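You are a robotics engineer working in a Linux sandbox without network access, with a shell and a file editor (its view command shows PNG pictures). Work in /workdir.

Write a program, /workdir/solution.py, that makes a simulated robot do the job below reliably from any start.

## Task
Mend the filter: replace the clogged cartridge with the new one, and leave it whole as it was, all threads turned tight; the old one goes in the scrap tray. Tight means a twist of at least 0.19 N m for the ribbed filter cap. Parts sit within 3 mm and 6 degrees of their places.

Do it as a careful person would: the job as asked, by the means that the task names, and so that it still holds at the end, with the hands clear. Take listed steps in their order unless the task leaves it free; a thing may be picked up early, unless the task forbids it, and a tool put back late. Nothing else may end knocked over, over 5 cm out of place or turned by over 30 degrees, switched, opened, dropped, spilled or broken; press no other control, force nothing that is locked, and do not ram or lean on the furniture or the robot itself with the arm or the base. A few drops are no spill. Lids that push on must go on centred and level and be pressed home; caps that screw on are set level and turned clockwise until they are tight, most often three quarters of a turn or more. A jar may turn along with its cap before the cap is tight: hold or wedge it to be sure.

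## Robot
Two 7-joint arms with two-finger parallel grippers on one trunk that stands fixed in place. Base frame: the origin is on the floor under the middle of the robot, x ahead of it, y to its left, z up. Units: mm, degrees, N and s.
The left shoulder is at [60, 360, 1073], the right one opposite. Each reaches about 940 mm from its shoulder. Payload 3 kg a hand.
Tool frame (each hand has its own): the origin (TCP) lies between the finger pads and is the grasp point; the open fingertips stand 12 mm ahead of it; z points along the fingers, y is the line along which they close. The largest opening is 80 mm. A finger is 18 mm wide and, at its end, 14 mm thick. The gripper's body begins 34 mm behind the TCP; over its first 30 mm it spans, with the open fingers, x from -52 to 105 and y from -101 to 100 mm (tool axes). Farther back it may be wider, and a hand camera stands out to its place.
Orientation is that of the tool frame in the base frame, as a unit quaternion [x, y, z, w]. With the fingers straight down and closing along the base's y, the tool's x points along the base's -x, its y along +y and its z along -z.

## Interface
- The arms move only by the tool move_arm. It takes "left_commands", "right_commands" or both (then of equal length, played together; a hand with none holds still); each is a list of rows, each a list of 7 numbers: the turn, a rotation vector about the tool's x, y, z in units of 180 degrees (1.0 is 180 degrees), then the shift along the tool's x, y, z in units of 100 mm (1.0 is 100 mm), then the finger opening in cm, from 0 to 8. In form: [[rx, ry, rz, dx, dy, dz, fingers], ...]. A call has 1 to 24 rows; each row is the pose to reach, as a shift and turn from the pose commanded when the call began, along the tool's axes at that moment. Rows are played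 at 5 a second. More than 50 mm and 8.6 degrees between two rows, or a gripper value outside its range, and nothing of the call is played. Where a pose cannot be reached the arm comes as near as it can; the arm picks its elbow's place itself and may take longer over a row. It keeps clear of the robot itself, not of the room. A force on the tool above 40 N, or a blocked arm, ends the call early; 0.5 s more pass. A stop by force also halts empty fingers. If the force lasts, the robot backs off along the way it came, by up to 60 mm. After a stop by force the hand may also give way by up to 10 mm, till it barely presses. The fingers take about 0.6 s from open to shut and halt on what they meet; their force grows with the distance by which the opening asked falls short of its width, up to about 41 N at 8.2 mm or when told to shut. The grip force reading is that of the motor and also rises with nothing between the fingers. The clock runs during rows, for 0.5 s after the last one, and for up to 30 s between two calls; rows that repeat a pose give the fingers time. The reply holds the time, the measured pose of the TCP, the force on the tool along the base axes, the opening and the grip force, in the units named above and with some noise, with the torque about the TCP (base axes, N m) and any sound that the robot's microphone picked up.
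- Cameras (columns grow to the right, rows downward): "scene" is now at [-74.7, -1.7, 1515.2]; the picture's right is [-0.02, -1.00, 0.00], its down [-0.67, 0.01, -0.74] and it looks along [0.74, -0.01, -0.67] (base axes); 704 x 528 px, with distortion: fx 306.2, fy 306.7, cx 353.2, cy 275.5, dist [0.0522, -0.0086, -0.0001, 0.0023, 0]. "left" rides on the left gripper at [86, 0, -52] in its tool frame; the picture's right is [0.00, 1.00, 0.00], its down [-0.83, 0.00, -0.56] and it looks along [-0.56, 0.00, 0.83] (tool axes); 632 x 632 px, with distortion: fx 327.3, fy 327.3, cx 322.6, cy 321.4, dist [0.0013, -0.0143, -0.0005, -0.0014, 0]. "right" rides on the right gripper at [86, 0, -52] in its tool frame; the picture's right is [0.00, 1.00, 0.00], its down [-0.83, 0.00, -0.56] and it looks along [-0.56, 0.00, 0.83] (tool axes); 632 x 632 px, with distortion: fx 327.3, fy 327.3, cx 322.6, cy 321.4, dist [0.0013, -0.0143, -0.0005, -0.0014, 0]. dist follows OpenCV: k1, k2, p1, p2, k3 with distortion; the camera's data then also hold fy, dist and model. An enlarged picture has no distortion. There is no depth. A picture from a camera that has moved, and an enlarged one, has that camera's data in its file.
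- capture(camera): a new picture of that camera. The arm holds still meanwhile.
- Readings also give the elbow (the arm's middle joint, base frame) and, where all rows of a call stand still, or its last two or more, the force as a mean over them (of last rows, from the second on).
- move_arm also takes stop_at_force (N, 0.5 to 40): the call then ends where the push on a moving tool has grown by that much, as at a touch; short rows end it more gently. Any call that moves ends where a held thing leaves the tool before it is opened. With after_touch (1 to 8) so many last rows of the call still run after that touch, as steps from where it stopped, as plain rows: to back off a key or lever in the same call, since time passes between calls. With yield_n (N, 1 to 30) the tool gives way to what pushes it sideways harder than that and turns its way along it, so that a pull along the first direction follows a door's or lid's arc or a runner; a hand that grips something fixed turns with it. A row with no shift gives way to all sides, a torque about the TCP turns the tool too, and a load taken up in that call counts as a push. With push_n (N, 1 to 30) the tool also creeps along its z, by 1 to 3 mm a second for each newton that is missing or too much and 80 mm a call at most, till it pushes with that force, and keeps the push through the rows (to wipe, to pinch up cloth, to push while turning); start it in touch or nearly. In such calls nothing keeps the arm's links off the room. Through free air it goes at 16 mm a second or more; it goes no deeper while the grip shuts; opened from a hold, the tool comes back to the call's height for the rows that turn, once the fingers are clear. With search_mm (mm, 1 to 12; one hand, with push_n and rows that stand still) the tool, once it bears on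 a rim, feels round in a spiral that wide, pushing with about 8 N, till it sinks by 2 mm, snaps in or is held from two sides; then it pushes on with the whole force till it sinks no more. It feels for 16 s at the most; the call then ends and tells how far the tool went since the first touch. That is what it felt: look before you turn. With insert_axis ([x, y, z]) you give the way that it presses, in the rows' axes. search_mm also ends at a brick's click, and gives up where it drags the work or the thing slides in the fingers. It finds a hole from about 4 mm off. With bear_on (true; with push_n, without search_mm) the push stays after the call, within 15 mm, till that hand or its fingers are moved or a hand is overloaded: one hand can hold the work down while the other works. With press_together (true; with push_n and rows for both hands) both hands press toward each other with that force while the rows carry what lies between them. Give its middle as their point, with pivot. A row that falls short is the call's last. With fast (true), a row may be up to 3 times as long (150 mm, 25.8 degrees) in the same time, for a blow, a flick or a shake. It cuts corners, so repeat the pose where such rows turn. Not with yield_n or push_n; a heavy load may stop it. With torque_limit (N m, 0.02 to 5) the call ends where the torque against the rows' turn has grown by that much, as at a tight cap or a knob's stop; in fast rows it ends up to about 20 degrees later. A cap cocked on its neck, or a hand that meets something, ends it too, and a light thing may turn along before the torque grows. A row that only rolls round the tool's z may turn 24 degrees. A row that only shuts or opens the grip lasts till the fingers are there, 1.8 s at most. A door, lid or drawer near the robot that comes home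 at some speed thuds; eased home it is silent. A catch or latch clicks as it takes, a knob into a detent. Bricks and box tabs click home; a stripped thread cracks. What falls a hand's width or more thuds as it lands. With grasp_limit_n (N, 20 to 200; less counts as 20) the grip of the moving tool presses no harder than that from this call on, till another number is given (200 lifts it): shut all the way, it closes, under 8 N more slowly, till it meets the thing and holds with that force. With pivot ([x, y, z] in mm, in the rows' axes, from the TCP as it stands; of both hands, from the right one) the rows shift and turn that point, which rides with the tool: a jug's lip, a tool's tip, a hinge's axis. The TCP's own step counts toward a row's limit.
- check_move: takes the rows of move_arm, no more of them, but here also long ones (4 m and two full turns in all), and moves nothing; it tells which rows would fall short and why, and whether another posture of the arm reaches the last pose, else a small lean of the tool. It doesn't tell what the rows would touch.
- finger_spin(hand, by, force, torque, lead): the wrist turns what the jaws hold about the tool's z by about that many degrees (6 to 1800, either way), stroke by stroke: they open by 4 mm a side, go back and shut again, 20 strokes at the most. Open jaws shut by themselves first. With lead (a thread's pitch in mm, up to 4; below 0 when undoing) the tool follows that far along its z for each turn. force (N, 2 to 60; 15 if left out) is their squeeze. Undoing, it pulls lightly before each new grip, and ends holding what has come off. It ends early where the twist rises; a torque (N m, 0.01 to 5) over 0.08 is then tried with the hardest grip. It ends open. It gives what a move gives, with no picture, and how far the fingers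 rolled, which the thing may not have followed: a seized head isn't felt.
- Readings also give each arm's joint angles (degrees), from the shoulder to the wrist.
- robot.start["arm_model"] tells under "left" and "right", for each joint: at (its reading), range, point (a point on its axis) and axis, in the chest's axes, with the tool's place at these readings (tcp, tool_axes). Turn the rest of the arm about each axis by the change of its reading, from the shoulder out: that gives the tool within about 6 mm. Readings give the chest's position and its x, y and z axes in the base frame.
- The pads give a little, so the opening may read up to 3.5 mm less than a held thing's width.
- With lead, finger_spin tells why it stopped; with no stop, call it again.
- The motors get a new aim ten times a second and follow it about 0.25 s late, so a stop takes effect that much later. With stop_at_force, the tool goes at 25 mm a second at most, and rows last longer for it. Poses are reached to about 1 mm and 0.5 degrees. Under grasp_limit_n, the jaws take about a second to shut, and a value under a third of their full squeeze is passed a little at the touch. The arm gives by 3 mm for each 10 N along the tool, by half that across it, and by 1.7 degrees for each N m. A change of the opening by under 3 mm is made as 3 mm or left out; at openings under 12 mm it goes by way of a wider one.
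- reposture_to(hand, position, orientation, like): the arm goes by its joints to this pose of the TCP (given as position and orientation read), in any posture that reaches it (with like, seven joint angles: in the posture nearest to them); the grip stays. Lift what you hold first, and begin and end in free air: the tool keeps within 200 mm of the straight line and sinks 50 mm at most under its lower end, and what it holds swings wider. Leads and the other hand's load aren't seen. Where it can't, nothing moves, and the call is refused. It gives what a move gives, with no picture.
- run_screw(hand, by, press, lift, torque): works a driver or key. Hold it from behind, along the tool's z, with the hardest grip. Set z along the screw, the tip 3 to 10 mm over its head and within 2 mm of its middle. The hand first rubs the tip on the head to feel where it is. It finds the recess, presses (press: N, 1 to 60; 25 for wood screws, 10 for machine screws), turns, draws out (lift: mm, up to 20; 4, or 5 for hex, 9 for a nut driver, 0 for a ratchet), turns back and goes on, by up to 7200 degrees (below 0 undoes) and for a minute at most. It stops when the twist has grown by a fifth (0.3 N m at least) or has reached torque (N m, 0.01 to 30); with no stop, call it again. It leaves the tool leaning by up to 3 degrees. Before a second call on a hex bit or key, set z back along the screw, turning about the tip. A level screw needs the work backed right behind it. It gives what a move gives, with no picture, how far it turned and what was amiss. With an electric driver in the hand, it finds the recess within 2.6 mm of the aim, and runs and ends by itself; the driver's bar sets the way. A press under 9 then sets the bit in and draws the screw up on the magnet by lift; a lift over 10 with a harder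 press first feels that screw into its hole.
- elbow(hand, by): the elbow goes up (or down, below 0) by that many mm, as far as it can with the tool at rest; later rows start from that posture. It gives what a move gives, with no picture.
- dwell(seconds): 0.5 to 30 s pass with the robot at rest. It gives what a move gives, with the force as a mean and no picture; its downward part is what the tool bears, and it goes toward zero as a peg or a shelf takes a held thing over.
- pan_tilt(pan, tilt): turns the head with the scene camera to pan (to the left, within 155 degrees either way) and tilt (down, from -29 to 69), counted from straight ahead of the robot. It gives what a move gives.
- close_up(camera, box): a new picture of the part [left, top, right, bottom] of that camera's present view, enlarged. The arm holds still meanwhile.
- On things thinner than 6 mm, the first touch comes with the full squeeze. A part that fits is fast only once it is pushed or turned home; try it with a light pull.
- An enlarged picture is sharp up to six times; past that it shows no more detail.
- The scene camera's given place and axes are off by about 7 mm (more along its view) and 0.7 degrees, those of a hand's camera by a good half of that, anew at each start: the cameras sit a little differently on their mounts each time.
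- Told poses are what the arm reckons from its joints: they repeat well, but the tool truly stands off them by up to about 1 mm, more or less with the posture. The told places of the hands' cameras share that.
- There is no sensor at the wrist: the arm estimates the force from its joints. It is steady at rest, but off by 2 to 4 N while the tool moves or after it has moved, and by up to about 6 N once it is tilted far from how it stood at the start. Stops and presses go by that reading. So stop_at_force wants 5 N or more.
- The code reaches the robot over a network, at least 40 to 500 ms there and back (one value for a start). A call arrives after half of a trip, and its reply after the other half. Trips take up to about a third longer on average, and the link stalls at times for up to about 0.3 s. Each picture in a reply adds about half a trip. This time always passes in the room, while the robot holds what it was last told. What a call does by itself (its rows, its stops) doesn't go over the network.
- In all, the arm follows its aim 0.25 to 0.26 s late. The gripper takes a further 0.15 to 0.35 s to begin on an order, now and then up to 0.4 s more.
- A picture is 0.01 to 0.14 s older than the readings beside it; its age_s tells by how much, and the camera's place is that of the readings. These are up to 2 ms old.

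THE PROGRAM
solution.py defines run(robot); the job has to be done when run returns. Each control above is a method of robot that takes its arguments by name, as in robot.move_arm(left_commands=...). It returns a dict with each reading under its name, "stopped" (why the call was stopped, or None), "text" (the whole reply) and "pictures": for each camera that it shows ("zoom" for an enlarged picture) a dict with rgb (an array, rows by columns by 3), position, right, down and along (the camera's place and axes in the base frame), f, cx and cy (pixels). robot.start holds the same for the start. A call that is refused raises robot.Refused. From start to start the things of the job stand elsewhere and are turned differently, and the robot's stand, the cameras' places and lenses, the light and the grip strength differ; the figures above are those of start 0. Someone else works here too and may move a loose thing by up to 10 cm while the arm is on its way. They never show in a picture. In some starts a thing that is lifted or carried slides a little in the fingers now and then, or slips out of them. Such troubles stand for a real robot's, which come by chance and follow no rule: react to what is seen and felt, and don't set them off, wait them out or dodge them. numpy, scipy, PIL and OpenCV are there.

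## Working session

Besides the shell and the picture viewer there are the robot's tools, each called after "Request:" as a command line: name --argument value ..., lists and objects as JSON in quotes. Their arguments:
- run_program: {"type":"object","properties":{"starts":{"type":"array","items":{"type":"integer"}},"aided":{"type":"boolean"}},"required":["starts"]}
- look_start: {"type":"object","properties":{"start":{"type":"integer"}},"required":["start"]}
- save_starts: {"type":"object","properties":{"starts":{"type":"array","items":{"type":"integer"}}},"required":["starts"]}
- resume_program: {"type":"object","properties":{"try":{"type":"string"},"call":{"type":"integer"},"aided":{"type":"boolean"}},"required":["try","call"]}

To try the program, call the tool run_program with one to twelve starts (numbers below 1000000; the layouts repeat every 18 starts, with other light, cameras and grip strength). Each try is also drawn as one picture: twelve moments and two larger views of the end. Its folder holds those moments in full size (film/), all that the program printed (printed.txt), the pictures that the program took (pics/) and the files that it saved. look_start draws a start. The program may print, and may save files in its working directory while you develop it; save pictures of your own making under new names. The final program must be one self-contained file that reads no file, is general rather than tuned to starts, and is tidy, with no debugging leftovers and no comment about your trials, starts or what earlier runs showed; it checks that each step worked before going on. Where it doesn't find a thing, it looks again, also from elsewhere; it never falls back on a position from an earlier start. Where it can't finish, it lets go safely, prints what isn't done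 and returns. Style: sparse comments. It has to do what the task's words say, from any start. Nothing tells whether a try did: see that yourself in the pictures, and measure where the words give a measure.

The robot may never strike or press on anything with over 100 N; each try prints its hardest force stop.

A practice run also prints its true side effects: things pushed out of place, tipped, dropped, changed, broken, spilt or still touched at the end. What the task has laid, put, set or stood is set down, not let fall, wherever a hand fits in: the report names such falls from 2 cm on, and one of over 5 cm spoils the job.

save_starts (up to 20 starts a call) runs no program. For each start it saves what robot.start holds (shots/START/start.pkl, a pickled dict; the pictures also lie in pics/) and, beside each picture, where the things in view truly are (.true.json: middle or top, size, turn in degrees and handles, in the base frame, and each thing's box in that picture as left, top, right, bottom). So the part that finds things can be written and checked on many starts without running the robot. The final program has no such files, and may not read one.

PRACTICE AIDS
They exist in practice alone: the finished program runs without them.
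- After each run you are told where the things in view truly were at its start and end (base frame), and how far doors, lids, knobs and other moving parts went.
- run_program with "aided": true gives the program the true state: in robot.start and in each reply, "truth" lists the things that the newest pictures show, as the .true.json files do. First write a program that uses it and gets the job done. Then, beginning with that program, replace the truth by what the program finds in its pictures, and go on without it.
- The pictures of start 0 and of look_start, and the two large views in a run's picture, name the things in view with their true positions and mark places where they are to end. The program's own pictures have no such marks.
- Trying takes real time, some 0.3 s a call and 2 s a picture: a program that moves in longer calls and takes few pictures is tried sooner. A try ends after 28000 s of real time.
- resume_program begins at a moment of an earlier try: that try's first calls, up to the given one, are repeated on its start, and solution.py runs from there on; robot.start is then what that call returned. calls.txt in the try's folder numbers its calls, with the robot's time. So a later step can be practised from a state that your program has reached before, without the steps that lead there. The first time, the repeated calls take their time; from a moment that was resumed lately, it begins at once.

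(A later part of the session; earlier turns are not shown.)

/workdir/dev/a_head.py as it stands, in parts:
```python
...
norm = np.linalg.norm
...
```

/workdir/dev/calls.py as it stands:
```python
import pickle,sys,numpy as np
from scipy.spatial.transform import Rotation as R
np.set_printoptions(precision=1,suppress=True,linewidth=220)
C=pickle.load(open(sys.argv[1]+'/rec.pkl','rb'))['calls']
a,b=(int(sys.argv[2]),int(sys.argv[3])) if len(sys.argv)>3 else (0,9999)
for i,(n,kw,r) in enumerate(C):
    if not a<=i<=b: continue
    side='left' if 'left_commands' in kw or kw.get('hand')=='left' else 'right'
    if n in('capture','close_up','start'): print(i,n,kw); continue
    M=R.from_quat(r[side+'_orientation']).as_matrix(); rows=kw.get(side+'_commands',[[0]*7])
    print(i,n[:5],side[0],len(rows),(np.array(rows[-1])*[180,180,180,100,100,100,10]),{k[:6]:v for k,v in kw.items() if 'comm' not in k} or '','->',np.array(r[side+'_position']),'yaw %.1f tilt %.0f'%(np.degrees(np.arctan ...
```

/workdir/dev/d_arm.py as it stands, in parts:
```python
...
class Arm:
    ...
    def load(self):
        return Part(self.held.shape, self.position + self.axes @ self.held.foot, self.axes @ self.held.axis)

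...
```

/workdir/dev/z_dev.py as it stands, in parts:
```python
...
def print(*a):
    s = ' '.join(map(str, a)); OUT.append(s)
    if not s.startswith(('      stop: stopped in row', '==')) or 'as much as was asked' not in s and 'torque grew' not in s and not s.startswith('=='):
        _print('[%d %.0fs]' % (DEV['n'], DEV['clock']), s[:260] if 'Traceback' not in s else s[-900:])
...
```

View /tmp/m.png

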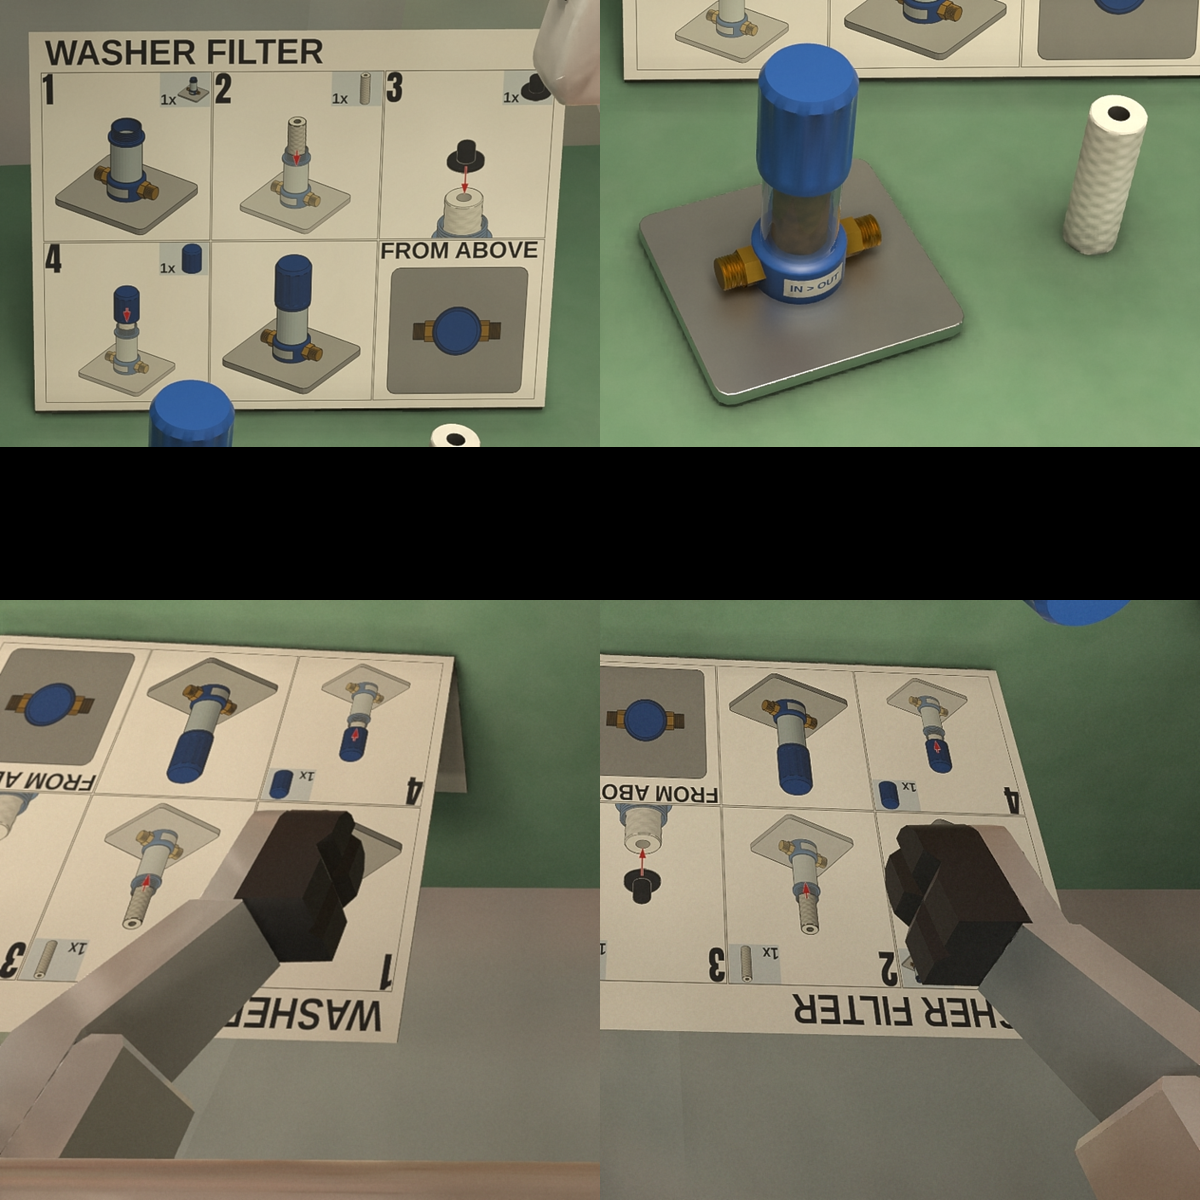

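```bash
cd /workdir && sed -i "s/r=s.calls\[n\]\[2\]; jaws=None/r=next(c[2] for c in s.calls[n::-1] if 'left_position' in c[2]); jaws=None/" dev/lv.py && python3 /tmp/a.py
```

```text
(no output)
```

View /tmp/m.png

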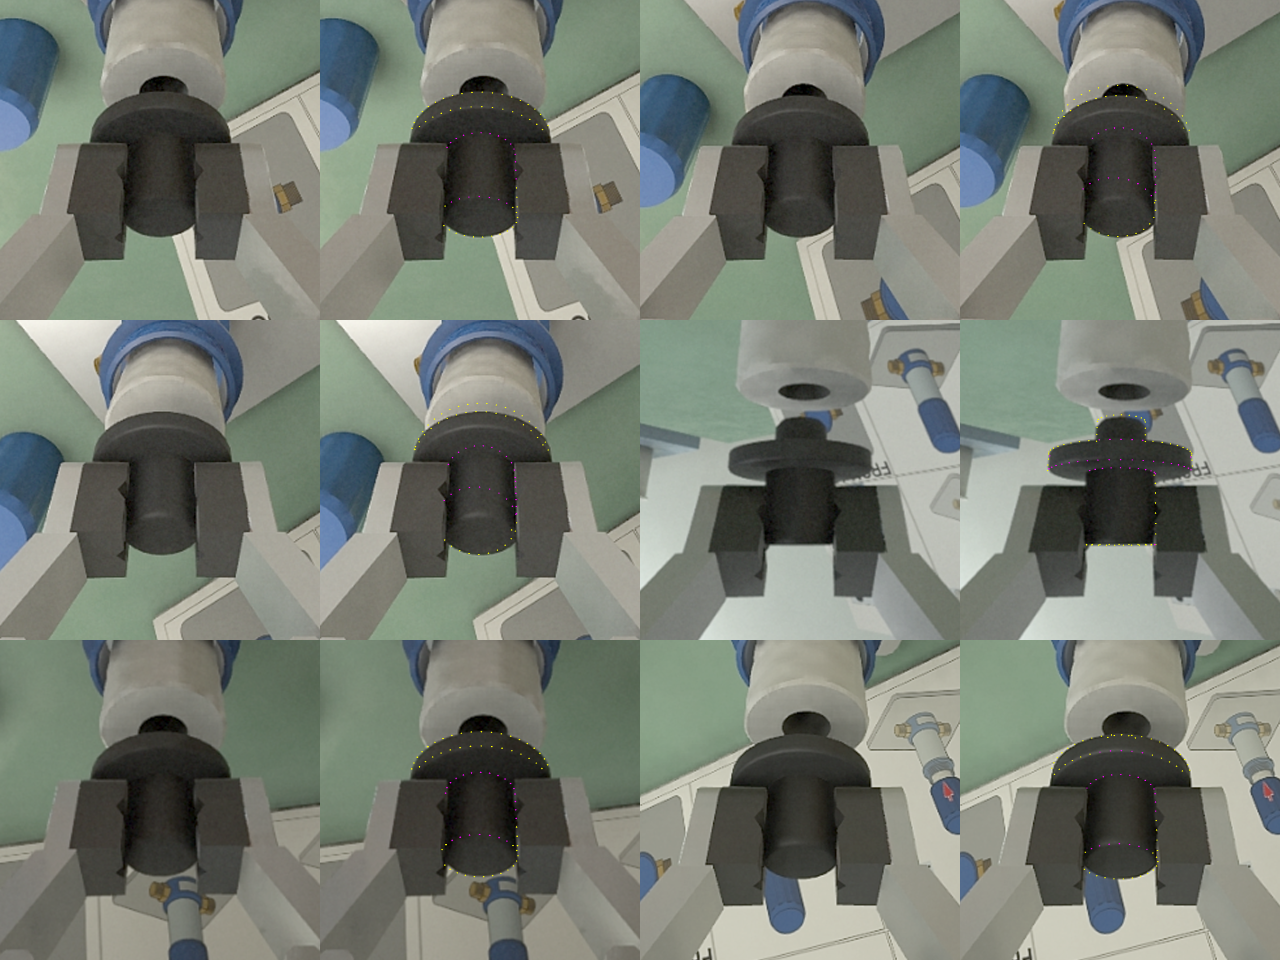

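```bash
cd /workdir && cat > dev/slides.py <<'E'
import pickle,sys,numpy as np
from scipy.spatial.transform import Rotation
np.set_printoptions(precision=1,suppress=True,linewidth=200)
N=('cartridge','clogged cartridge','ribbed filter cap','cartridge stopper')
for d in sys.argv[1:]:
    try: C=pickle.load(open(d+'/rec.pkl','rb'))['calls']
    except Exception: continue
    for side in ('left','right'):
        ref={}
        for i,(n,kw,r) in enumerate(C):
            if side+'_position' not in r: continue
            if side+'_commands' not in kw: continue
            if kw[side+'_commands'][-1][6]>0 or r[side+'_grip_force']<10: ref={}; continue
            p=np.array(r[side+'_position']); A=Rotation.from_quat(r[side+'_orientation']).as_matrix()
            for t in r.get('truth',[]):
                if t['name'] in N and 'centre' in t:
                    o=(np.array(t['centre'])-p)@A
                    w=r[side+'_grip_width']
                    kind={'ribbed filter cap':w>45,'cartridge stopper':w<20}.get(t['name'],25<w<40)
                    if np.linalg.norm(o)<60 and kind:
                        tt=np.degrees(np.arccos(-A[2,2]))
                        if t['name'] in ref and (np.linalg.norm(o-ref[t['name']][0])>2.4):
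                            print(d,i,side,t['name'],'moved',o-ref[t['name']][0],'tilt',ref[t['name']][1],'->',t['tilt'],'tool tilt %.0f'%tt,'z',p[2], (r['stopped'] or '')[:60])
                        ref[t['name']]=(o,t['tilt'])
E
python3 dev/slides.py runs/015* runs/016* runs/017* runs/018*; for s in 26 30; do echo "=== $s"; cut -c1-150 runs/018_start$s/log.txt | grep -v "stop: stopped in row.*as much\|slid \|closed" | sed -n '/slipped/,$p' | head -42; done
```

```text
runs/016_start2 123 right cartridge moved [ 0.5 -0.1 10.2] tilt 0 -> 0 tool tilt 0 z 849.6 
runs/018_start26 128 left clogged cartridge moved [-1.3  0.7 11.9] tilt 0 -> 0 tool tilt 1 z 892.6 
runs/018_start26 99 right ribbed filter cap moved [2.6 0.5 2. ] tilt 0 -> 0 tool tilt 0 z 909.4 
=== 26
Trouble: the cap slipped out of the fingers.
 82  199s first   filter++ [657. -13. 805.] 0* err [-0.2  0.2  2.5] 0* [0.44 0.42 0.23 0.17]
 84  205s study   filter++ [657. -13. 804.] 0* err [-0.2  0.3  2.3] 0* [0.41 0.4 ]
 86  211s first   filter [657. -13. 804.] 0* err [-0.3 -0.   2.1] 0* [0.56 0.55 0.4  0.37 0.3  0.24]
 88  217s study   filter [657. -13. 804.] 0* err [-0.3  0.2  1.9] 0* [0.53 0.53]
 88  217s seated  cap [657. -13. 892.] 0* err [-0.4  0.   1.1] 0* [ 0.77  0.75 -0.19 -0.21  2.52]
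 91  224s first   filter+++ [657. -13. 804.] 0* err [-0.1 -0.1  2.5] 0* [0.75]
 93  229s study   filter+++ [657. -13. 804.] 0* err [-0.2  0.1  2.2] 0* [0.73 0.71]
 93  229s seated  cap [657. -13. 892.] 0* err [-0.2  0.1  1.5] 0* [ 0.76  0.76 -0.04 -0.13  2.54]
 93  229s TAKE_CAP_OFF 
 95  232s there   cap [656. -13. 892.] 0* err [-0.7  0.   1.4] 0* [ 0.77 -0.45 -0.02 -0.04]
100  245s pull    3.0
107  262s held    cap [ 578. -180.  897.] 0* err [-0.4 -0.3  1.4] 0* [ 0.76 -1.95 -0.74 -1.06]
107  262s bare    [61. 63.]
109  265s held    cap [ 580. -180.  798.] 0* err [-0.3 -0.2  1. ] 0* [ 0.76 -0.37  0.03 -0.28]
112  272s lowered cap [ 580. -180.  774.] 0* err [-0.7 -0.2  1.2] 0* [ 0.37 -0.1   0.68]
121  292s first   filter++ [658. -14. 803.] 0* err [-0.2 -0.2  1. ] 0* [0.66]
123  298s study   filter++ [658. -14. 803.] 0* err [-0. -0.  1.] 0* [0.56 0.54]
123  298s seated  stopper [658. -14. 897.] 1* err [ 0.1 -0.7  0.7] 0* [ 0.73  0.72  0.02  0.64 -0.21]
123  298s seated  old car [658. -14. 837.] 1* err [0.8 0.3 0.5] 0* [ 0.35  0.39 -0.11  1.02  0.  ]
123  298s SCRAP_OLD 
125  300s there   old car+ [658. -13. 837.] 0* err [0.9 1.  0.3] 0* [ 0.6  -0.14  0.37 -0.21]
133  319s held    old car+ [624. 215. 923.] 0* err [-0.1 -0.1 10.9] 1* [ 0.48  1.24 -1.03 -0.74]
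133  319s bare    [62. 62.]
135  322s held    old car+ [623. 215. 823.] 0* err [ 1.9 -0.7 -0.5] 0* [ 0.67 -0.02  0.01 -0.08]
138  329s lowered old car+ [623. 215. 798.] 0* err [ 1.9  0.  -0.4] 0* [ 0.48  0.25 -0.98]
141  333s there   old car+ [622. 215. 797.] 0* err [ 1.2 -0.7 -0.5] 0* [ 0.72 -0.79 -0.02 -0.09]
147  349s first   filter [657. -14. 803.] 0* err [-0.6  0.4  1.1] 0* [0.7]
149  355s study   filter [658. -14. 803.] 0* err [-0.4  0.   1.5] 0* [0.68 0.65]
149  355s INSERT_NEW 
151  359s first   new car [ 680. -210.  795.] 0* err [-0.3  0.2  0.9] 0* [0.81]
153  364s study   new car [ 680. -210.  795.] 0* err [-0.3 -0.1  1. ] 0* [0.81 0.8 ]
155  367s there   new car [ 680. -210.  795.] 0* err [-0.  -0.1  0.9] 0* [ 0.8   0.42  0.01 -0.06]
163  384s held    new car [658. -14. 932.] 0* err [ 0.3 -0.   0.7] 0* [ 0.78  0.3   0.17 -0.41]
163  384s there   filter [658. -14. 803.] 0* err [0.3 0.3 1.4] 0* [ 0.65  1.18  0.47 -0.1 ]
166  395s lowered new car [659. -13. 838.] 0* err [ 0.7 -0.4  0.9] 1* [ 1.12  0.3  -0.09]
174  416s first   filter+ [658. -14. 803.] 0* err [ 0.5 -0.4  0.9] 0* [0.69]
176  421s study   filter+ [658. -15. 803.] 0* err [ 0.5 -0.6  0.7] 0* [0.65 0.66]
176  421s seated  new car [658. -15. 837.] 0* err [ 0.5  0.1 -0.2] 0* [ 0.66  0.69 -0.28 -0.5  -0.42]
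176  421s INSERT_STOPPER 
178  426s first   old car+ [621. 214. 797.] 0* err [ 0.5 -1.6 -0.8] 0* [0.68]
180  431s study   old car+ [622. 215. 799.] 0* err [ 0.7 -0.5  0.5] 0* [0.65 0.64]
=== 30
Trouble: the new cartridge slipped out of the fingers.
139  357s first   filter [ 689. -164.  803.] 0* err [-0.2  0.6  0.7] 0* [0.69]
141  363s study   filter [ 689. -165.  803.] 0* err [-0.1  0.1  1.3] 0* [0.65 0.63]
141  363s seated  new car [ 689. -165.  833.] 0* err [200.6 158.2  76.3] 90* [ 0.06  0.25 -0.06 -0.07 -4.48]
141  363s FIND_DROPPED_PARTS 
143  368s first   new car [ 489. -322.  757.] 89* err [1.2 0.8 0.2] 90* [0.18 0.76 0.3  0.2 ]
145  372s first   new car [ 489. -322.  757.] 90* err [0.8 0.9 0.4] 90* [0.83 0.83 0.28 0.26 0.24]
147  378s study   new car [ 489. -322.  758.] 90* err [0.5 0.7 0.8] 90* [0.83 0.81]
149  384s first   filter [ 689. -164.  803.] 0* err [-0.1  0.5  0.7] 0* [0.69]
151  390s study   filter [ 689. -165.  803.] 0* err [ 0.1 -0.1  1.3] 0* [0.65 0.64]
151  390s INSERT_NEW 
154  398s first   new car [ 489. -322.  758.] 90* err [0.9 0.5 0.7] 90* [0.83 0.83 0.26 0.24 0.23 0.21]
156  404s study   new car [ 489. -322.  758.] 90* err [0.7 0.6 0.6] 90* [0.83 0.8 ]
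159  414s there   new car [ 488. -322.  757.] 90* err [0.3 0.8 0.3] 90* [ 0.81 -0.28  0.32 -0.43]
168  439s held    new car [ 690. -164.  932.] 1* err [-0.5 -0.   0.3] 0* [ 0.48  0.1   0.27 -0.12]
168  439s there   filter [ 689. -164.  803.] 0* err [0.3 0.7 1.4] 0* [0.44 0.15 0.77 0.07]
170  442s held    new car [ 689. -164.  932.] 0* err [1.5 0.9 1.9] 1* [ 0.62  0.6   0.41 -0.  ]
170  442s there   filter [ 689. -164.  803.] 0* err [0.3 1.  1.5] 0* [0.46 0.19 1.12 0.12]
173  454s lowered new car [ 689. -164.  838.] 0* err [1.3 0.7 1.5] 0* [0.11 0.88 0.63]
181  478s first   filter+ [ 689. -165.  803.] 0* err [-0.2 -0.1  1. ] 0* [0.7]
183  483s study   filter+ [ 689. -165.  804.] 0* err [0.  0.2 1.6] 0* [0.66 0.65]
183  483s seated  new car [ 688. -165.  838.] 0* err [0.4 0.4 1.2] 0* [ 0.69  0.73 -0.67  0.22  0.13]
183  483s INSERT_STOPPER 
185  489s first   old car+ [627. 212. 798.] 0* err [0.1 0.  0.5] 0* [0.69]
187  495s study   old car+ [627. 213. 799.] 0* err [0.2 0.7 1.2] 0* [0.68 0.67]
187  495s seated  stopper [627. 213. 858.] 1* err [-0.1  0.7  1.5] 0* [ 0.74  0.73 -0.12  0.14 -0.21]
189  499s there   stopper [627. 213. 858.] 1* err [0.1 0.9 1.4] 0* [ 0.73  0.16  0.26 -0.1 ]
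197  519s held    stopper [ 689. -164.  914.] 1* err [1.1 0.7 0.9] 1* [ 0.76  0.49  0.43 -0.23]
197  519s there   new car [ 689. -165.  838.] 0* err [0.7 0.4 1.1] 0* [ 0.7   0.19  0.07 -0.06]
200  527s lowered stopper [ 689. -165.  898.] 0* err [1.  0.3 0.6] 1* [ 0.43 -0.17 -0.08]
207  547s first   filter++ [ 689. -165.  803.] 0* err [-0.4  0.3  1.1] 0* [0.65]
209  553s study   filter++ [ 689. -165.  804.] 0* err [-0.3 -0.1  1.6] 0* [0.62 0.63]
209  553s seated  stopper [ 689. -165.  897.] 1* err [ 0.6 -0.2  1.5] 0* [ 0.75  0.76 -0.19 -0.29 -0.14]
209  553s seated  new car [ 688. -166.  838.] 2* err [-0.  -0.8  1.1] 0* [ 0.45  0.5  -1.54 -2.07  0.02]
209  553s PUT_CAP_ON 
211  559s first   cap [ 671. -330.  775.] 0* err [ 0.5 -0.1  1.9] 0* [0.79]
213  564s study   cap [ 670. -330.  775.] 0* err [0.3 0.  1.5] 0* [0.77 0.76]
215  567s there   cap [ 670. -330.  774.] 0* err [ 0.1 -0.2  1.5] 0* [ 0.77 -0.13 -0.17 -0.05]
223  587s held    cap [ 689. -165.  956.] 0* err [0.1 0.1 0.6] 0* [ 0.66 -0.05  0.18  0.06]
223  587s there   filter++ [ 689. -165.  804.] 0* err [-0.  -0.3  1.6] 0* [ 0.61  0.37 -0.19 -0.07]
226  597s lowered cap [ 689. -165.  892.] 0* err [ 0.  -0.2  1.4] 0* [ 0.41 -0.03  0.3 ]
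230  606s first   filter+++ [ 689. -165.  804.] 0* err [-0.2 -0.2  1.8] 0* [0.74]/workdir/dev/slides.py:21: RuntimeWarning: invalid value encountered in arccos
  tt=np.degrees(np.arccos(-A[2,2]))
```

```bash
cd /workdir && python3 - <<'E'
import pickle,numpy as np,glob
for d in sorted(glob.glob('/workdir/runs/01[5678]*')):
    try: C=pickle.load(open(d+'/rec.pkl','rb'))['calls']
    except Exception: continue
    last=None
    for i,(n,k,r) in enumerate(C):
        for t in r.get('truth',[]):
            if t['name']=='washer filter body' and 'centre' in t:
                s=(np.array(t['centre']),t['yaw'])
                if last is not None and (np.linalg.norm(s[0]-last[0])>1.8 or abs(s[1]-last[1])>1.5): print(d[-12:],i,n,last,s,{a:b for a,b in k.items() if 'comm' not in a},np.round(k.get('right_commands',[[0]])[-1],2))
                last=s
E
python3 dev/calls.py runs/018_start26 70 80 | cut -c1-200
```

```text
s/016_start6 126 move_arm (array([713., -42., 802.]), -80.0) (array([711., -42., 802.]), -81.0) {} [-0.   -0.    0.    0.    0.   -0.64  0.  ]
/018_start26 99 move_arm (array([657., -13., 802.]), -88.0) (array([658., -14., 802.]), -74.0) {} [-0.   -0.   -0.83 -0.   -0.   -0.01  0.  ]
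70 move_ r 2 [0. 0. 0. 0. 0. 0. 0.] {'grasp_': 200} -> [656.3 -12.8 905.7] yaw 10.6 tilt 0 w 53.8 F [0.1, 1.9, -0.1] Tz 0.05 [31 35 -1 93  1 51 19] 
71 move_ r 10 [  -0.    -0.  -150.    -0.    -0.    -1.2    0. ]  -> [657.  -12.9 907.1] yaw 160.7 tilt 0 w 53.8 F [3.5, 3.8, -0.3] Tz 0.19 [  10   37   23   92  -17   53 -120] 
72 move_ r 2 [ 0.   0.   0.   0.   0.   0.  75.5]  -> [657.  -12.9 907.2] yaw 160.7 tilt 0 w 75.9 F [0.2, 2.3, 0.7] Tz 0.21 [  10   37   23   92  -17   53 -120] 
73 move_ r 8 [  0.    0.  150.2   0.    0.    0.   75.5]  -> [656.7 -12.7 907.2] yaw 10.6 tilt 0 w 75.9 F [-1.3, 2.1, 1.1] Tz 0.11 [31 35 -1 92  1 52 19] 
74 move_ r 2 [0. 0. 0. 0. 0. 0. 0.] {'grasp_': 200} -> [656.7 -12.8 907.3] yaw 10.6 tilt 0 w 53.8 F [-1.3, 2.2, 1.1] Tz 0.11 [31 35 -1 92  1 52 18] 
75 move_ r 10 [  -0.    -0.  -150.    -0.    -0.    -1.2    0. ]  -> [656.7 -12.6 907.6] yaw 160.5 tilt 0 w 53.8 F [-0.6, 0.7, 0.1] Tz -0.05 [  10   37   23   92  -17   53 -120] 
76 move_ r 5 [ 0.  0.  0. -0.  0. -4.  0.]  -> [656.2 -12.6 912.1] yaw 160.4 tilt 0 w 53.8 F [-0.7, 0.9, -1.7] Tz 0.16 [  10   37   23   92  -17   54 -120] 
77 move_ r 10 [  0.   0.   0.  -0.   0. -12.   0.] {'stop_a': 10} -> [656.5 -12.5 923.8] yaw 160.4 tilt 0 w 53.8 F [-1.7, 1.1, -1.4] Tz 0.28 [  10   36   24   92  -17   55 -120] 
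78 move_ r 7 [  0.    0.    0.    0.    0.1 -50.3   0. ]  -> [655.9 -12.3 974.4] yaw 160.4 tilt 0 w 43.9 F [-0.7, 2.4, -0.1] Tz 0.14 [   9   32   25   90  -15   60 -121] stopped in row 7 (right hand):
79 move_ r 2 [ 0.   0.   0.   0.   0.   0.  58.9]  -> [656.  -12.3 974.5] yaw 160.4 tilt 0 w 58.7 F [-0.7, 2.4, 0.0] Tz 0.08 [   9   32   25   90  -15   60 -121] 
80 move_ r 4 [-0.   0.   0.   0.   0.  -5.  58.9]  -> [656.  -12.  979.1] yaw 160.4 tilt 0 w 58.7 F [-0.8, 1.8, -0.1] Tz 0.13 [   9   32   25   90  -15   61 -121] 
```

```bash
cd /workdir && python3 dev/calls.py runs/018_start26 94 103 | cut -c1-200; python3 - <<'E'
import pickle,numpy as np
C=pickle.load(open('/workdir/runs/018_start26/rec.pkl','rb'))['calls']
for i in (76,77,78,79,96,97,98,99,100,101):
    print(i,[(t['name'][:9],t['centre'],t['yaw'],t['tilt']) for t in C[i][2]['truth'] if t['name'] in('ribbed filter cap','washer filter body')], C[i][2].get('right_ft_torque'), C[i][2].get('right_grip_force'))
for d in ('018_start26','018_start7','018_start15','018_start16','018_start19'):
    C=pickle.load(open(f'/workdir/runs/{d}/rec.pkl','rb'))['calls']
    out=[]
    for i,(n,k,r) in enumerate(C[:85]):
        if 'right_commands' in k and abs(k['right_commands'][-1][2]+150/180)<.01 and k['right_commands'][-1][6]==0:
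            out+=[(i,t['centre'][2],t['yaw']) for t in r['truth'] if t['name']=='ribbed filter cap']
    print(d,out)
E
```

```text
94 move_ r 4 [-0.  -0.   0.   0.   0.1 43.3 75.5]  -> [657.  -13.1 952.7] yaw 30.3 tilt 0 w 75.7 F [0.1, 2.2, 0.3] Tz 0.29 [24 31  6 91 -4 57  2] 
95 capture {'camera': 'right'}
96 move_ r 13 [-0.  -0.   0.   0.   0.1 45.1 75.5] {'stop_a': 9} -> [656.9 -12.9 907.5] yaw 30.3 tilt 0 w 75.7 F [-0.7, 1.4, 0.6] Tz 0.31 [26 35  4 92 -3 52  1] 
97 move_ r 3 [ 0.   0.  28.3  0.   0.   0.  75.5]  -> [656.8 -12.7 907.5] yaw 1.8 tilt 0 w 75.7 F [0.3, 1.2, 0.2] Tz 0.2 [30 35  0 92  0 52 28] 
98 move_ r 2 [0. 0. 0. 0. 0. 0. 0.] {'grasp_': 200} -> [656.9 -12.6 907.4] yaw 1.9 tilt 0 w 54.1 F [0.3, 1.1, 0.2] Tz 0.14 [30 35  0 92  0 52 27] 
99 move_ r 10 [  -0.    -0.  -150.    -0.    -0.    -1.2    0. ]  -> [655.9 -12.7 909.4] yaw 150.9 tilt 0 w 53.1 F [-2.9, -0.6, 3.2] Tz -0.73 [   8   37   26   92  -19   54 -109] 
100 move_ r 5 [-0. -0.  0. -0.  0. -4.  0.]  -> [656.7 -12.9 912.4] yaw 152.0 tilt 0 w 53.1 F [0.6, 0.3, -0.8] Tz 0.29 [   8   37   26   92  -19   54 -110] 
101 move_ r 10 [ -0.  -0.   0.  -0.   0. -12.   0.] {'stop_a': 10} -> [657.1 -13.  924. ] yaw 152.0 tilt 0 w 53.1 F [0.3, 0.7, -1.5] Tz 0.05 [   8   36   26   92  -19   55 -110] 
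102 move_ r 7 [ -0.    0.    0.   -0.    0.1 -50.2   0. ]  -> [656.4 -12.9 974.9] yaw 152.0 tilt 0 w 53.1 F [0.5, 2.2, -1.4] Tz 0.27 [   7   33   28   90  -17   61 -111] 
103 move_ r 4 [-0.   0.   0.   0.   0.  -9.5  0. ]  -> [656.7 -12.9 984.3] yaw 152.0 tilt 0 w 53.1 F [-1.0, 1.6, -1.8] Tz -0.05 [   7   32   28   89  -16   62 -112] 
76 [('washer fi', [657.0, -13.0, 802.0], -88.0, 0), ('ribbed fi', [656.0, -13.0, 896.0], 33.0, 0)] [0.05, -0.17, 0.16] 25.2
77 [('washer fi', [657.0, -13.0, 802.0], -88.0, 0), ('ribbed fi', [657.0, -13.0, 908.0], 33.0, 0)] [-0.06, -0.13, 0.28] 25.1
78 [('washer fi', [657.0, -13.0, 802.0], -88.0, 0), ('ribbed fi', [657.0, -13.0, 891.0], 26.0, 0)] [-0.2, -0.2, 0.14] 0.1
79 [('washer fi', [657.0, -13.0, 802.0], -88.0, 0), ('ribbed fi', [657.0, -13.0, 891.0], 26.0, 0)] [-0.17, -0.16, 0.08] 0.0
96 [('washer fi', [657.0, -13.0, 802.0], -88.0, 0), ('ribbed fi', [657.0, -13.0, 891.0], 26.0, 0)] [-0.03, -0.08, 0.31] 0.1
97 [('washer fi', [657.0, -13.0, 802.0], -88.0, 0), ('ribbed fi', [657.0, -13.0, 891.0], 26.0, 0)] [-0.14, 0.0, 0.2] 0.0
98 [('washer fi', [657.0, -13.0, 802.0], -88.0, 0), ('ribbed fi', [657.0, -13.0, 891.0], 26.0, 0)] [-0.15, -0.09, 0.14] 24.6
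99 [('washer fi', [658.0, -14.0, 802.0], -74.0, 0), ('ribbed fi', [658.0, -14.0, 891.0], 41.0, 0)] [0.0, 0.12, -0.73] 22.5
100 [('washer fi', [658.0, -14.0, 802.0], -74.0, 0), ('ribbed fi', [659.0, -14.0, 894.0], 42.0, 0)] [0.04, 0.05, 0.29] 22.8
101 [('washer fi', [658.0, -14.0, 802.0], -74.0, 0), ('ribbed fi', [659.0, -14.0, 906.0], 42.0, 0)] [-0.2, 0.02, 0.05] 22.3
018_start26 [(47, 884.0, 62.0), (51, 885.0, -147.0), (55, 886.0, 2.0), (59, 887.0, 152.0), (63, 889.0, -57.0), (67, 890.0, 93.0), (71, 891.0, -117.0), (75, 891.0, 33.0)]
018_start7 [(46, 884.0, 79.0), (50, 885.0, -130.0), (54, 886.0, 21.0), (58, 887.0, 171.0), (62, 889.0, -38.0), (66, 890.0, 112.0), (70, 891.0, -97.0), (74, 892.0, 53.0)]
018_start15 [(45, 883.0, 78.0), (49, 885.0, -132.0), (53, 886.0, 18.0), (57, 887.0, 168.0), (61, 888.0, -42.0), (65, 890.0, 108.0), (69, 891.0, -102.0), (73, 892.0, 48.0)]
018_start16 [(43, 883.0, 9.0), (47, 885.0, 159.0), (51, 886.0, -51.0), (55, 887.0, 99.0), (59, 888.0, -111.0), (63, 890.0, 40.0), (67, 891.0, -171.0), (71, 892.0, -21.0)]
018_start19 [(44, 884.0, 78.0), (48, 885.0, -132.0), (52, 886.0, 18.0), (56, 887.0, 168.0), (60, 889.0, -42.0), (64, 890.0, 109.0), (68, 891.0, -101.0), (72, 892.0, 48.0)]
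```

```bash
cd /workdir; ls dev runs | head -150; wc -l dev/*.py; cat dev/build.sh; cat dev/a_head.py dev/b_shapes.py
```

```text
dev:
a_head.py
b_shapes.py
build.sh
c_vision.py
calls.py
colstat.py
d_arm.py
e_world.py
elb.py
f_hands.py
g_job.py
kin.py
lv.py
mont.py
slides.py
t1.py
t2.py
t3.py
t4.py
t5.py
tv.py
x1.py
x2.py
x_drop.py
xlib.py
z_dev.py

runs:
002_start1
003_start1
004_start1
005_start1
006_start1
007_start1
008_start1
010_start13
011_start13
012_start13
013_start13
014_start1
014_start2
014_start3
014_start4
015_start0
015_start13
015_start9
016_start1
016_start10
016_start11
016_start12
016_start14
016_start2
016_start3
016_start4
016_start5
016_start6
016_start7
016_start8
017_start5
018_start15
018_start16
018_start17
018_start19
018_start20
018_start21
018_start22
018_start23
018_start24
018_start26
018_start30
018_start7
   49 dev/a_head.py
  111 dev/b_shapes.py
  205 dev/c_vision.py
   11 dev/calls.py
   16 dev/colstat.py
  139 dev/d_arm.py
  180 dev/e_world.py
   11 dev/elb.py
  373 dev/f_hands.py
  274 dev/g_job.py
   27 dev/kin.py
   39 dev/lv.py
   12 dev/mont.py
   24 dev/slides.py
   18 dev/t1.py
   36 dev/t2.py
   14 dev/t3.py
   12 dev/t4.py
   10 dev/t5.py
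   18 dev/tv.py
   37 dev/x1.py
   17 dev/x2.py
   31 dev/x_drop.py
   48 dev/xlib.py
   56 dev/z_dev.py
 1768 total
#!/bin/sh
# build.sh [dev|final]
cd /workdir/dev
if [ "$1" = final ]; then
  cat a_head.py b_shapes.py c_vision.py d_arm.py e_world.py f_hands.py g_job.py | python3 strip.py > ../solution.py
else
  cat a_head.py b_shapes.py c_vision.py d_arm.py e_world.py f_hands.py g_job.py z_dev.py $2 > ../solution.py
fi
python3 -m py_compile ../solution.py && wc -l ../solution.py
"""Replaces the clogged cartridge of the washer filter. Units: mm, degrees, N."""
import itertools
import math
from collections import Counter, namedtuple

import cv2
import numpy as np
from scipy.spatial.transform import Rotation

UP = np.array([0.0, 0.0, 1.0])
norm = np.linalg.norm


def unit(v):
    return v / np.maximum(norm(v, axis=-1, keepdims=True), 1e-9)


def turn(vector):
    return Rotation.from_rotvec(vector, degrees=True).as_matrix()


def angle(a, b):
    return math.degrees(math.acos(np.clip(a @ b, -1, 1)))


def frame(axis):
    """Axes with z along the given one and y level."""
    y = unit(np.cross(UP, axis)) if norm(axis[:2]) > 1e-4 else np.array([0.0, 1.0, 0.0])
    return np.column_stack([np.cross(y, axis), y, axis])


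def swing(a, b):
    """The shortest rotation vector that takes direction a to b."""
    return unit(np.cross(a, b)) * angle(a, b)


def pointing(yaw, tilt=0.0):
    """Tool axes with the fingers down, leaning by tilt toward the direction yaw."""
    return turn(UP * yaw) @ turn([0, -tilt, 0]) @ np.diag([-1.0, 1.0, -1.0])


def ramp(x, low, high):
    return np.clip((x - low) / (high - low), 0, 1)


class Trouble(Exception):
    """A step did not work out and has to be tried afresh."""


# ---------------------------------------------------------------- shapes

class Shape:
    """A round solid made of pieces: (colour, outline as (radius, height) pairs).
    leans: the angles from upright at which it can rest on a table."""

    def __init__(self, name, leans, *pieces):
        self.name, self.leans = name, leans
        self.members = {self: 0.0}
        self.pieces = [(colour, np.array(line, float)) for colour, line in pieces]
        self.corners = np.vstack([line for _, line in self.pieces])
        self.radius, self.height = self.corners.max(0)
        self.section = np.zeros((int(self.height * 4) + 24, int(self.radius * 4) + 24), np.uint8)
        for _, line in self.pieces:
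            cv2.fillPoly(self.section, [np.int32(np.round(line * 4) + [0, 12])], 1)
        self.section = cv2.erode(self.section, np.ones((5, 5), np.uint8)) > 0

    def under(self, other, height):
        """This shape and another that stands on it at that height, taken as one."""
        both = Shape(self.name, (0,), *self.pieces, *[(c, line + [0, height]) for c, line in other.pieces])
        both.members = {**self.members, other: height}
        return both


class Part(namedtuple("Part", "shape foot axis")):
    """A shape somewhere in the room."""

    def point(self, height):
        return self.foot + height * self.axis

    @property
    def middle(self):
        return self.point(self.shape.height / 2)

    @property
    def top(self):
        return self.point(self.shape.height)

    @property
    def lean(self):
        return angle(self.axis, UP)

    def shifted(self, shift):
        return self._replace(foot=self.foot + shift)

    def flipped(self):
        return Part(self.shape, self.top, -self.axis)

    def carrying(self, shape, height):
        return Part(shape, self.point(height), self.axis)

    def surface(self):
        """A few points all over the outside."""
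        a = np.arange(0, 6.2, np.pi / 6)
        ring = np.column_stack([np.cos(a), np.sin(a)]) @ frame(self.axis).T[:2] * self.shape.radius
        return np.vstack([self.point(h) + ring for h in np.linspace(0, self.shape.height, 4)])

    def contains(self, points):
        d = points - self.foot
        h = d @ self.axis
        r = np.sqrt(np.maximum(np.einsum("...i,...i", d, d) - h * h, 0))
        rows, columns = self.shape.section.shape
        return self.shape.section[np.clip(h * 4 + 12.5, 0, rows - 1).astype(int),
                                  np.minimum(r * 4 + 0.5, columns - 1).astype(int)]

    def edges(self, eye, spacing):
        """Points on the rims and flanks as seen from eye, with their tangents and colours."""
        axes = frame(self.axis)
        e = (eye - self.foot) @ axes
        bearing, distance = math.atan2(e[1], e[0]), max(math.hypot(e[0], e[1]), 1e-6)
        points, tangents, colours = [], [], []
        for colour, line in self.shape.pieces:
            if colour is None:
                continue
            before = sum(map(len, points))
            for r, h in line[line[:, 0] > 0]:
                a = bearing + np.linspace(0, 2 * np.pi, int(6.3 * r / spacing) + 6, endpoint=False)
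                points.append(np.column_stack([r * np.cos(a), r * np.sin(a), np.full_like(a, h)]))
                tangents.append(np.column_stack([-np.sin(a), np.cos(a), 0 * a]))
            for (r0, h0), (r1, h1) in zip(line, line[1:]):
                if h1 - h0 < 3:
                    continue
                cosine = (r0 + (r1 - r0) / (h1 - h0) * (e[2] - h0)) / distance
                for side in (-1, 1) if abs(cosine) < 1 else ():
                    a = bearing + side * math.acos(cosine)
                    p, q = (np.array([r * math.cos(a), r * math.sin(a), h]) for r, h in ((r0, h0), (r1, h1)))
                    t = np.linspace(0, 1, int((h1 - h0) / spacing) + 3)[1:-1, None]
                    points.append(p + t * (q - p))
                    tangents.append(0 * t + unit(q - p))
            colours += [colour] * (sum(map(len, points)) - before)
        return np.vstack(points) @ axes.T + self.foot, np.vstack(tangents) @ axes.T, np.array(colours)


BLUE, WHITE, BROWN, BLACK, RED, GREEN = range(6)
CARTRIDGE_OUTLINE = [(6.5, 0), (16.8, 0.5), (16.8, 107.3), (6.5, 108.1)]
NEW = Shape("new cartridge", (0, 90), (WHITE, CARTRIDGE_OUTLINE))
OLD = Shape("old cartridge", (0, 90), (BROWN, CARTRIDGE_OUTLINE))
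CAP = Shape("cap", (0, 90, 180),
            (BLUE, [(23, 0), (27.1, 0), (27.1, 60), (23.8, 66), (0, 66), (0, 63), (22.9, 63)]))
STOPPER = Shape("stopper", (37, 120, 180),
                (BLACK, [(0, 0), (5.7, 0), (5.7, 8), (16.3, 8.1), (16.2, 12), (7.9, 12.1), (7.8, 26.7), (0, 27)]))
BODY = Shape("filter", (0,),
             (BLUE, [(0, 10), (28.2, 10), (28.2, 40.5), (0, 41)]),
             (None, [(0, 0), (22, 0), (22, 105), (0, 105)]),
             (BLUE, [(19.6, 105.2), (26.8, 105.1), (26.9, 108.9), (22.1, 109), (22.1, 124.7), (20.1, 125.1)]))
# Heights of the parts' feet in the whole filter.
SEATS = {OLD: 43.0, NEW: 43.0, STOPPER: 143.0, CAP: 109.0}
THREAD, PITCH = 9.0, 3.0
CLOSED = BODY.under(CAP, SEATS[CAP])
```

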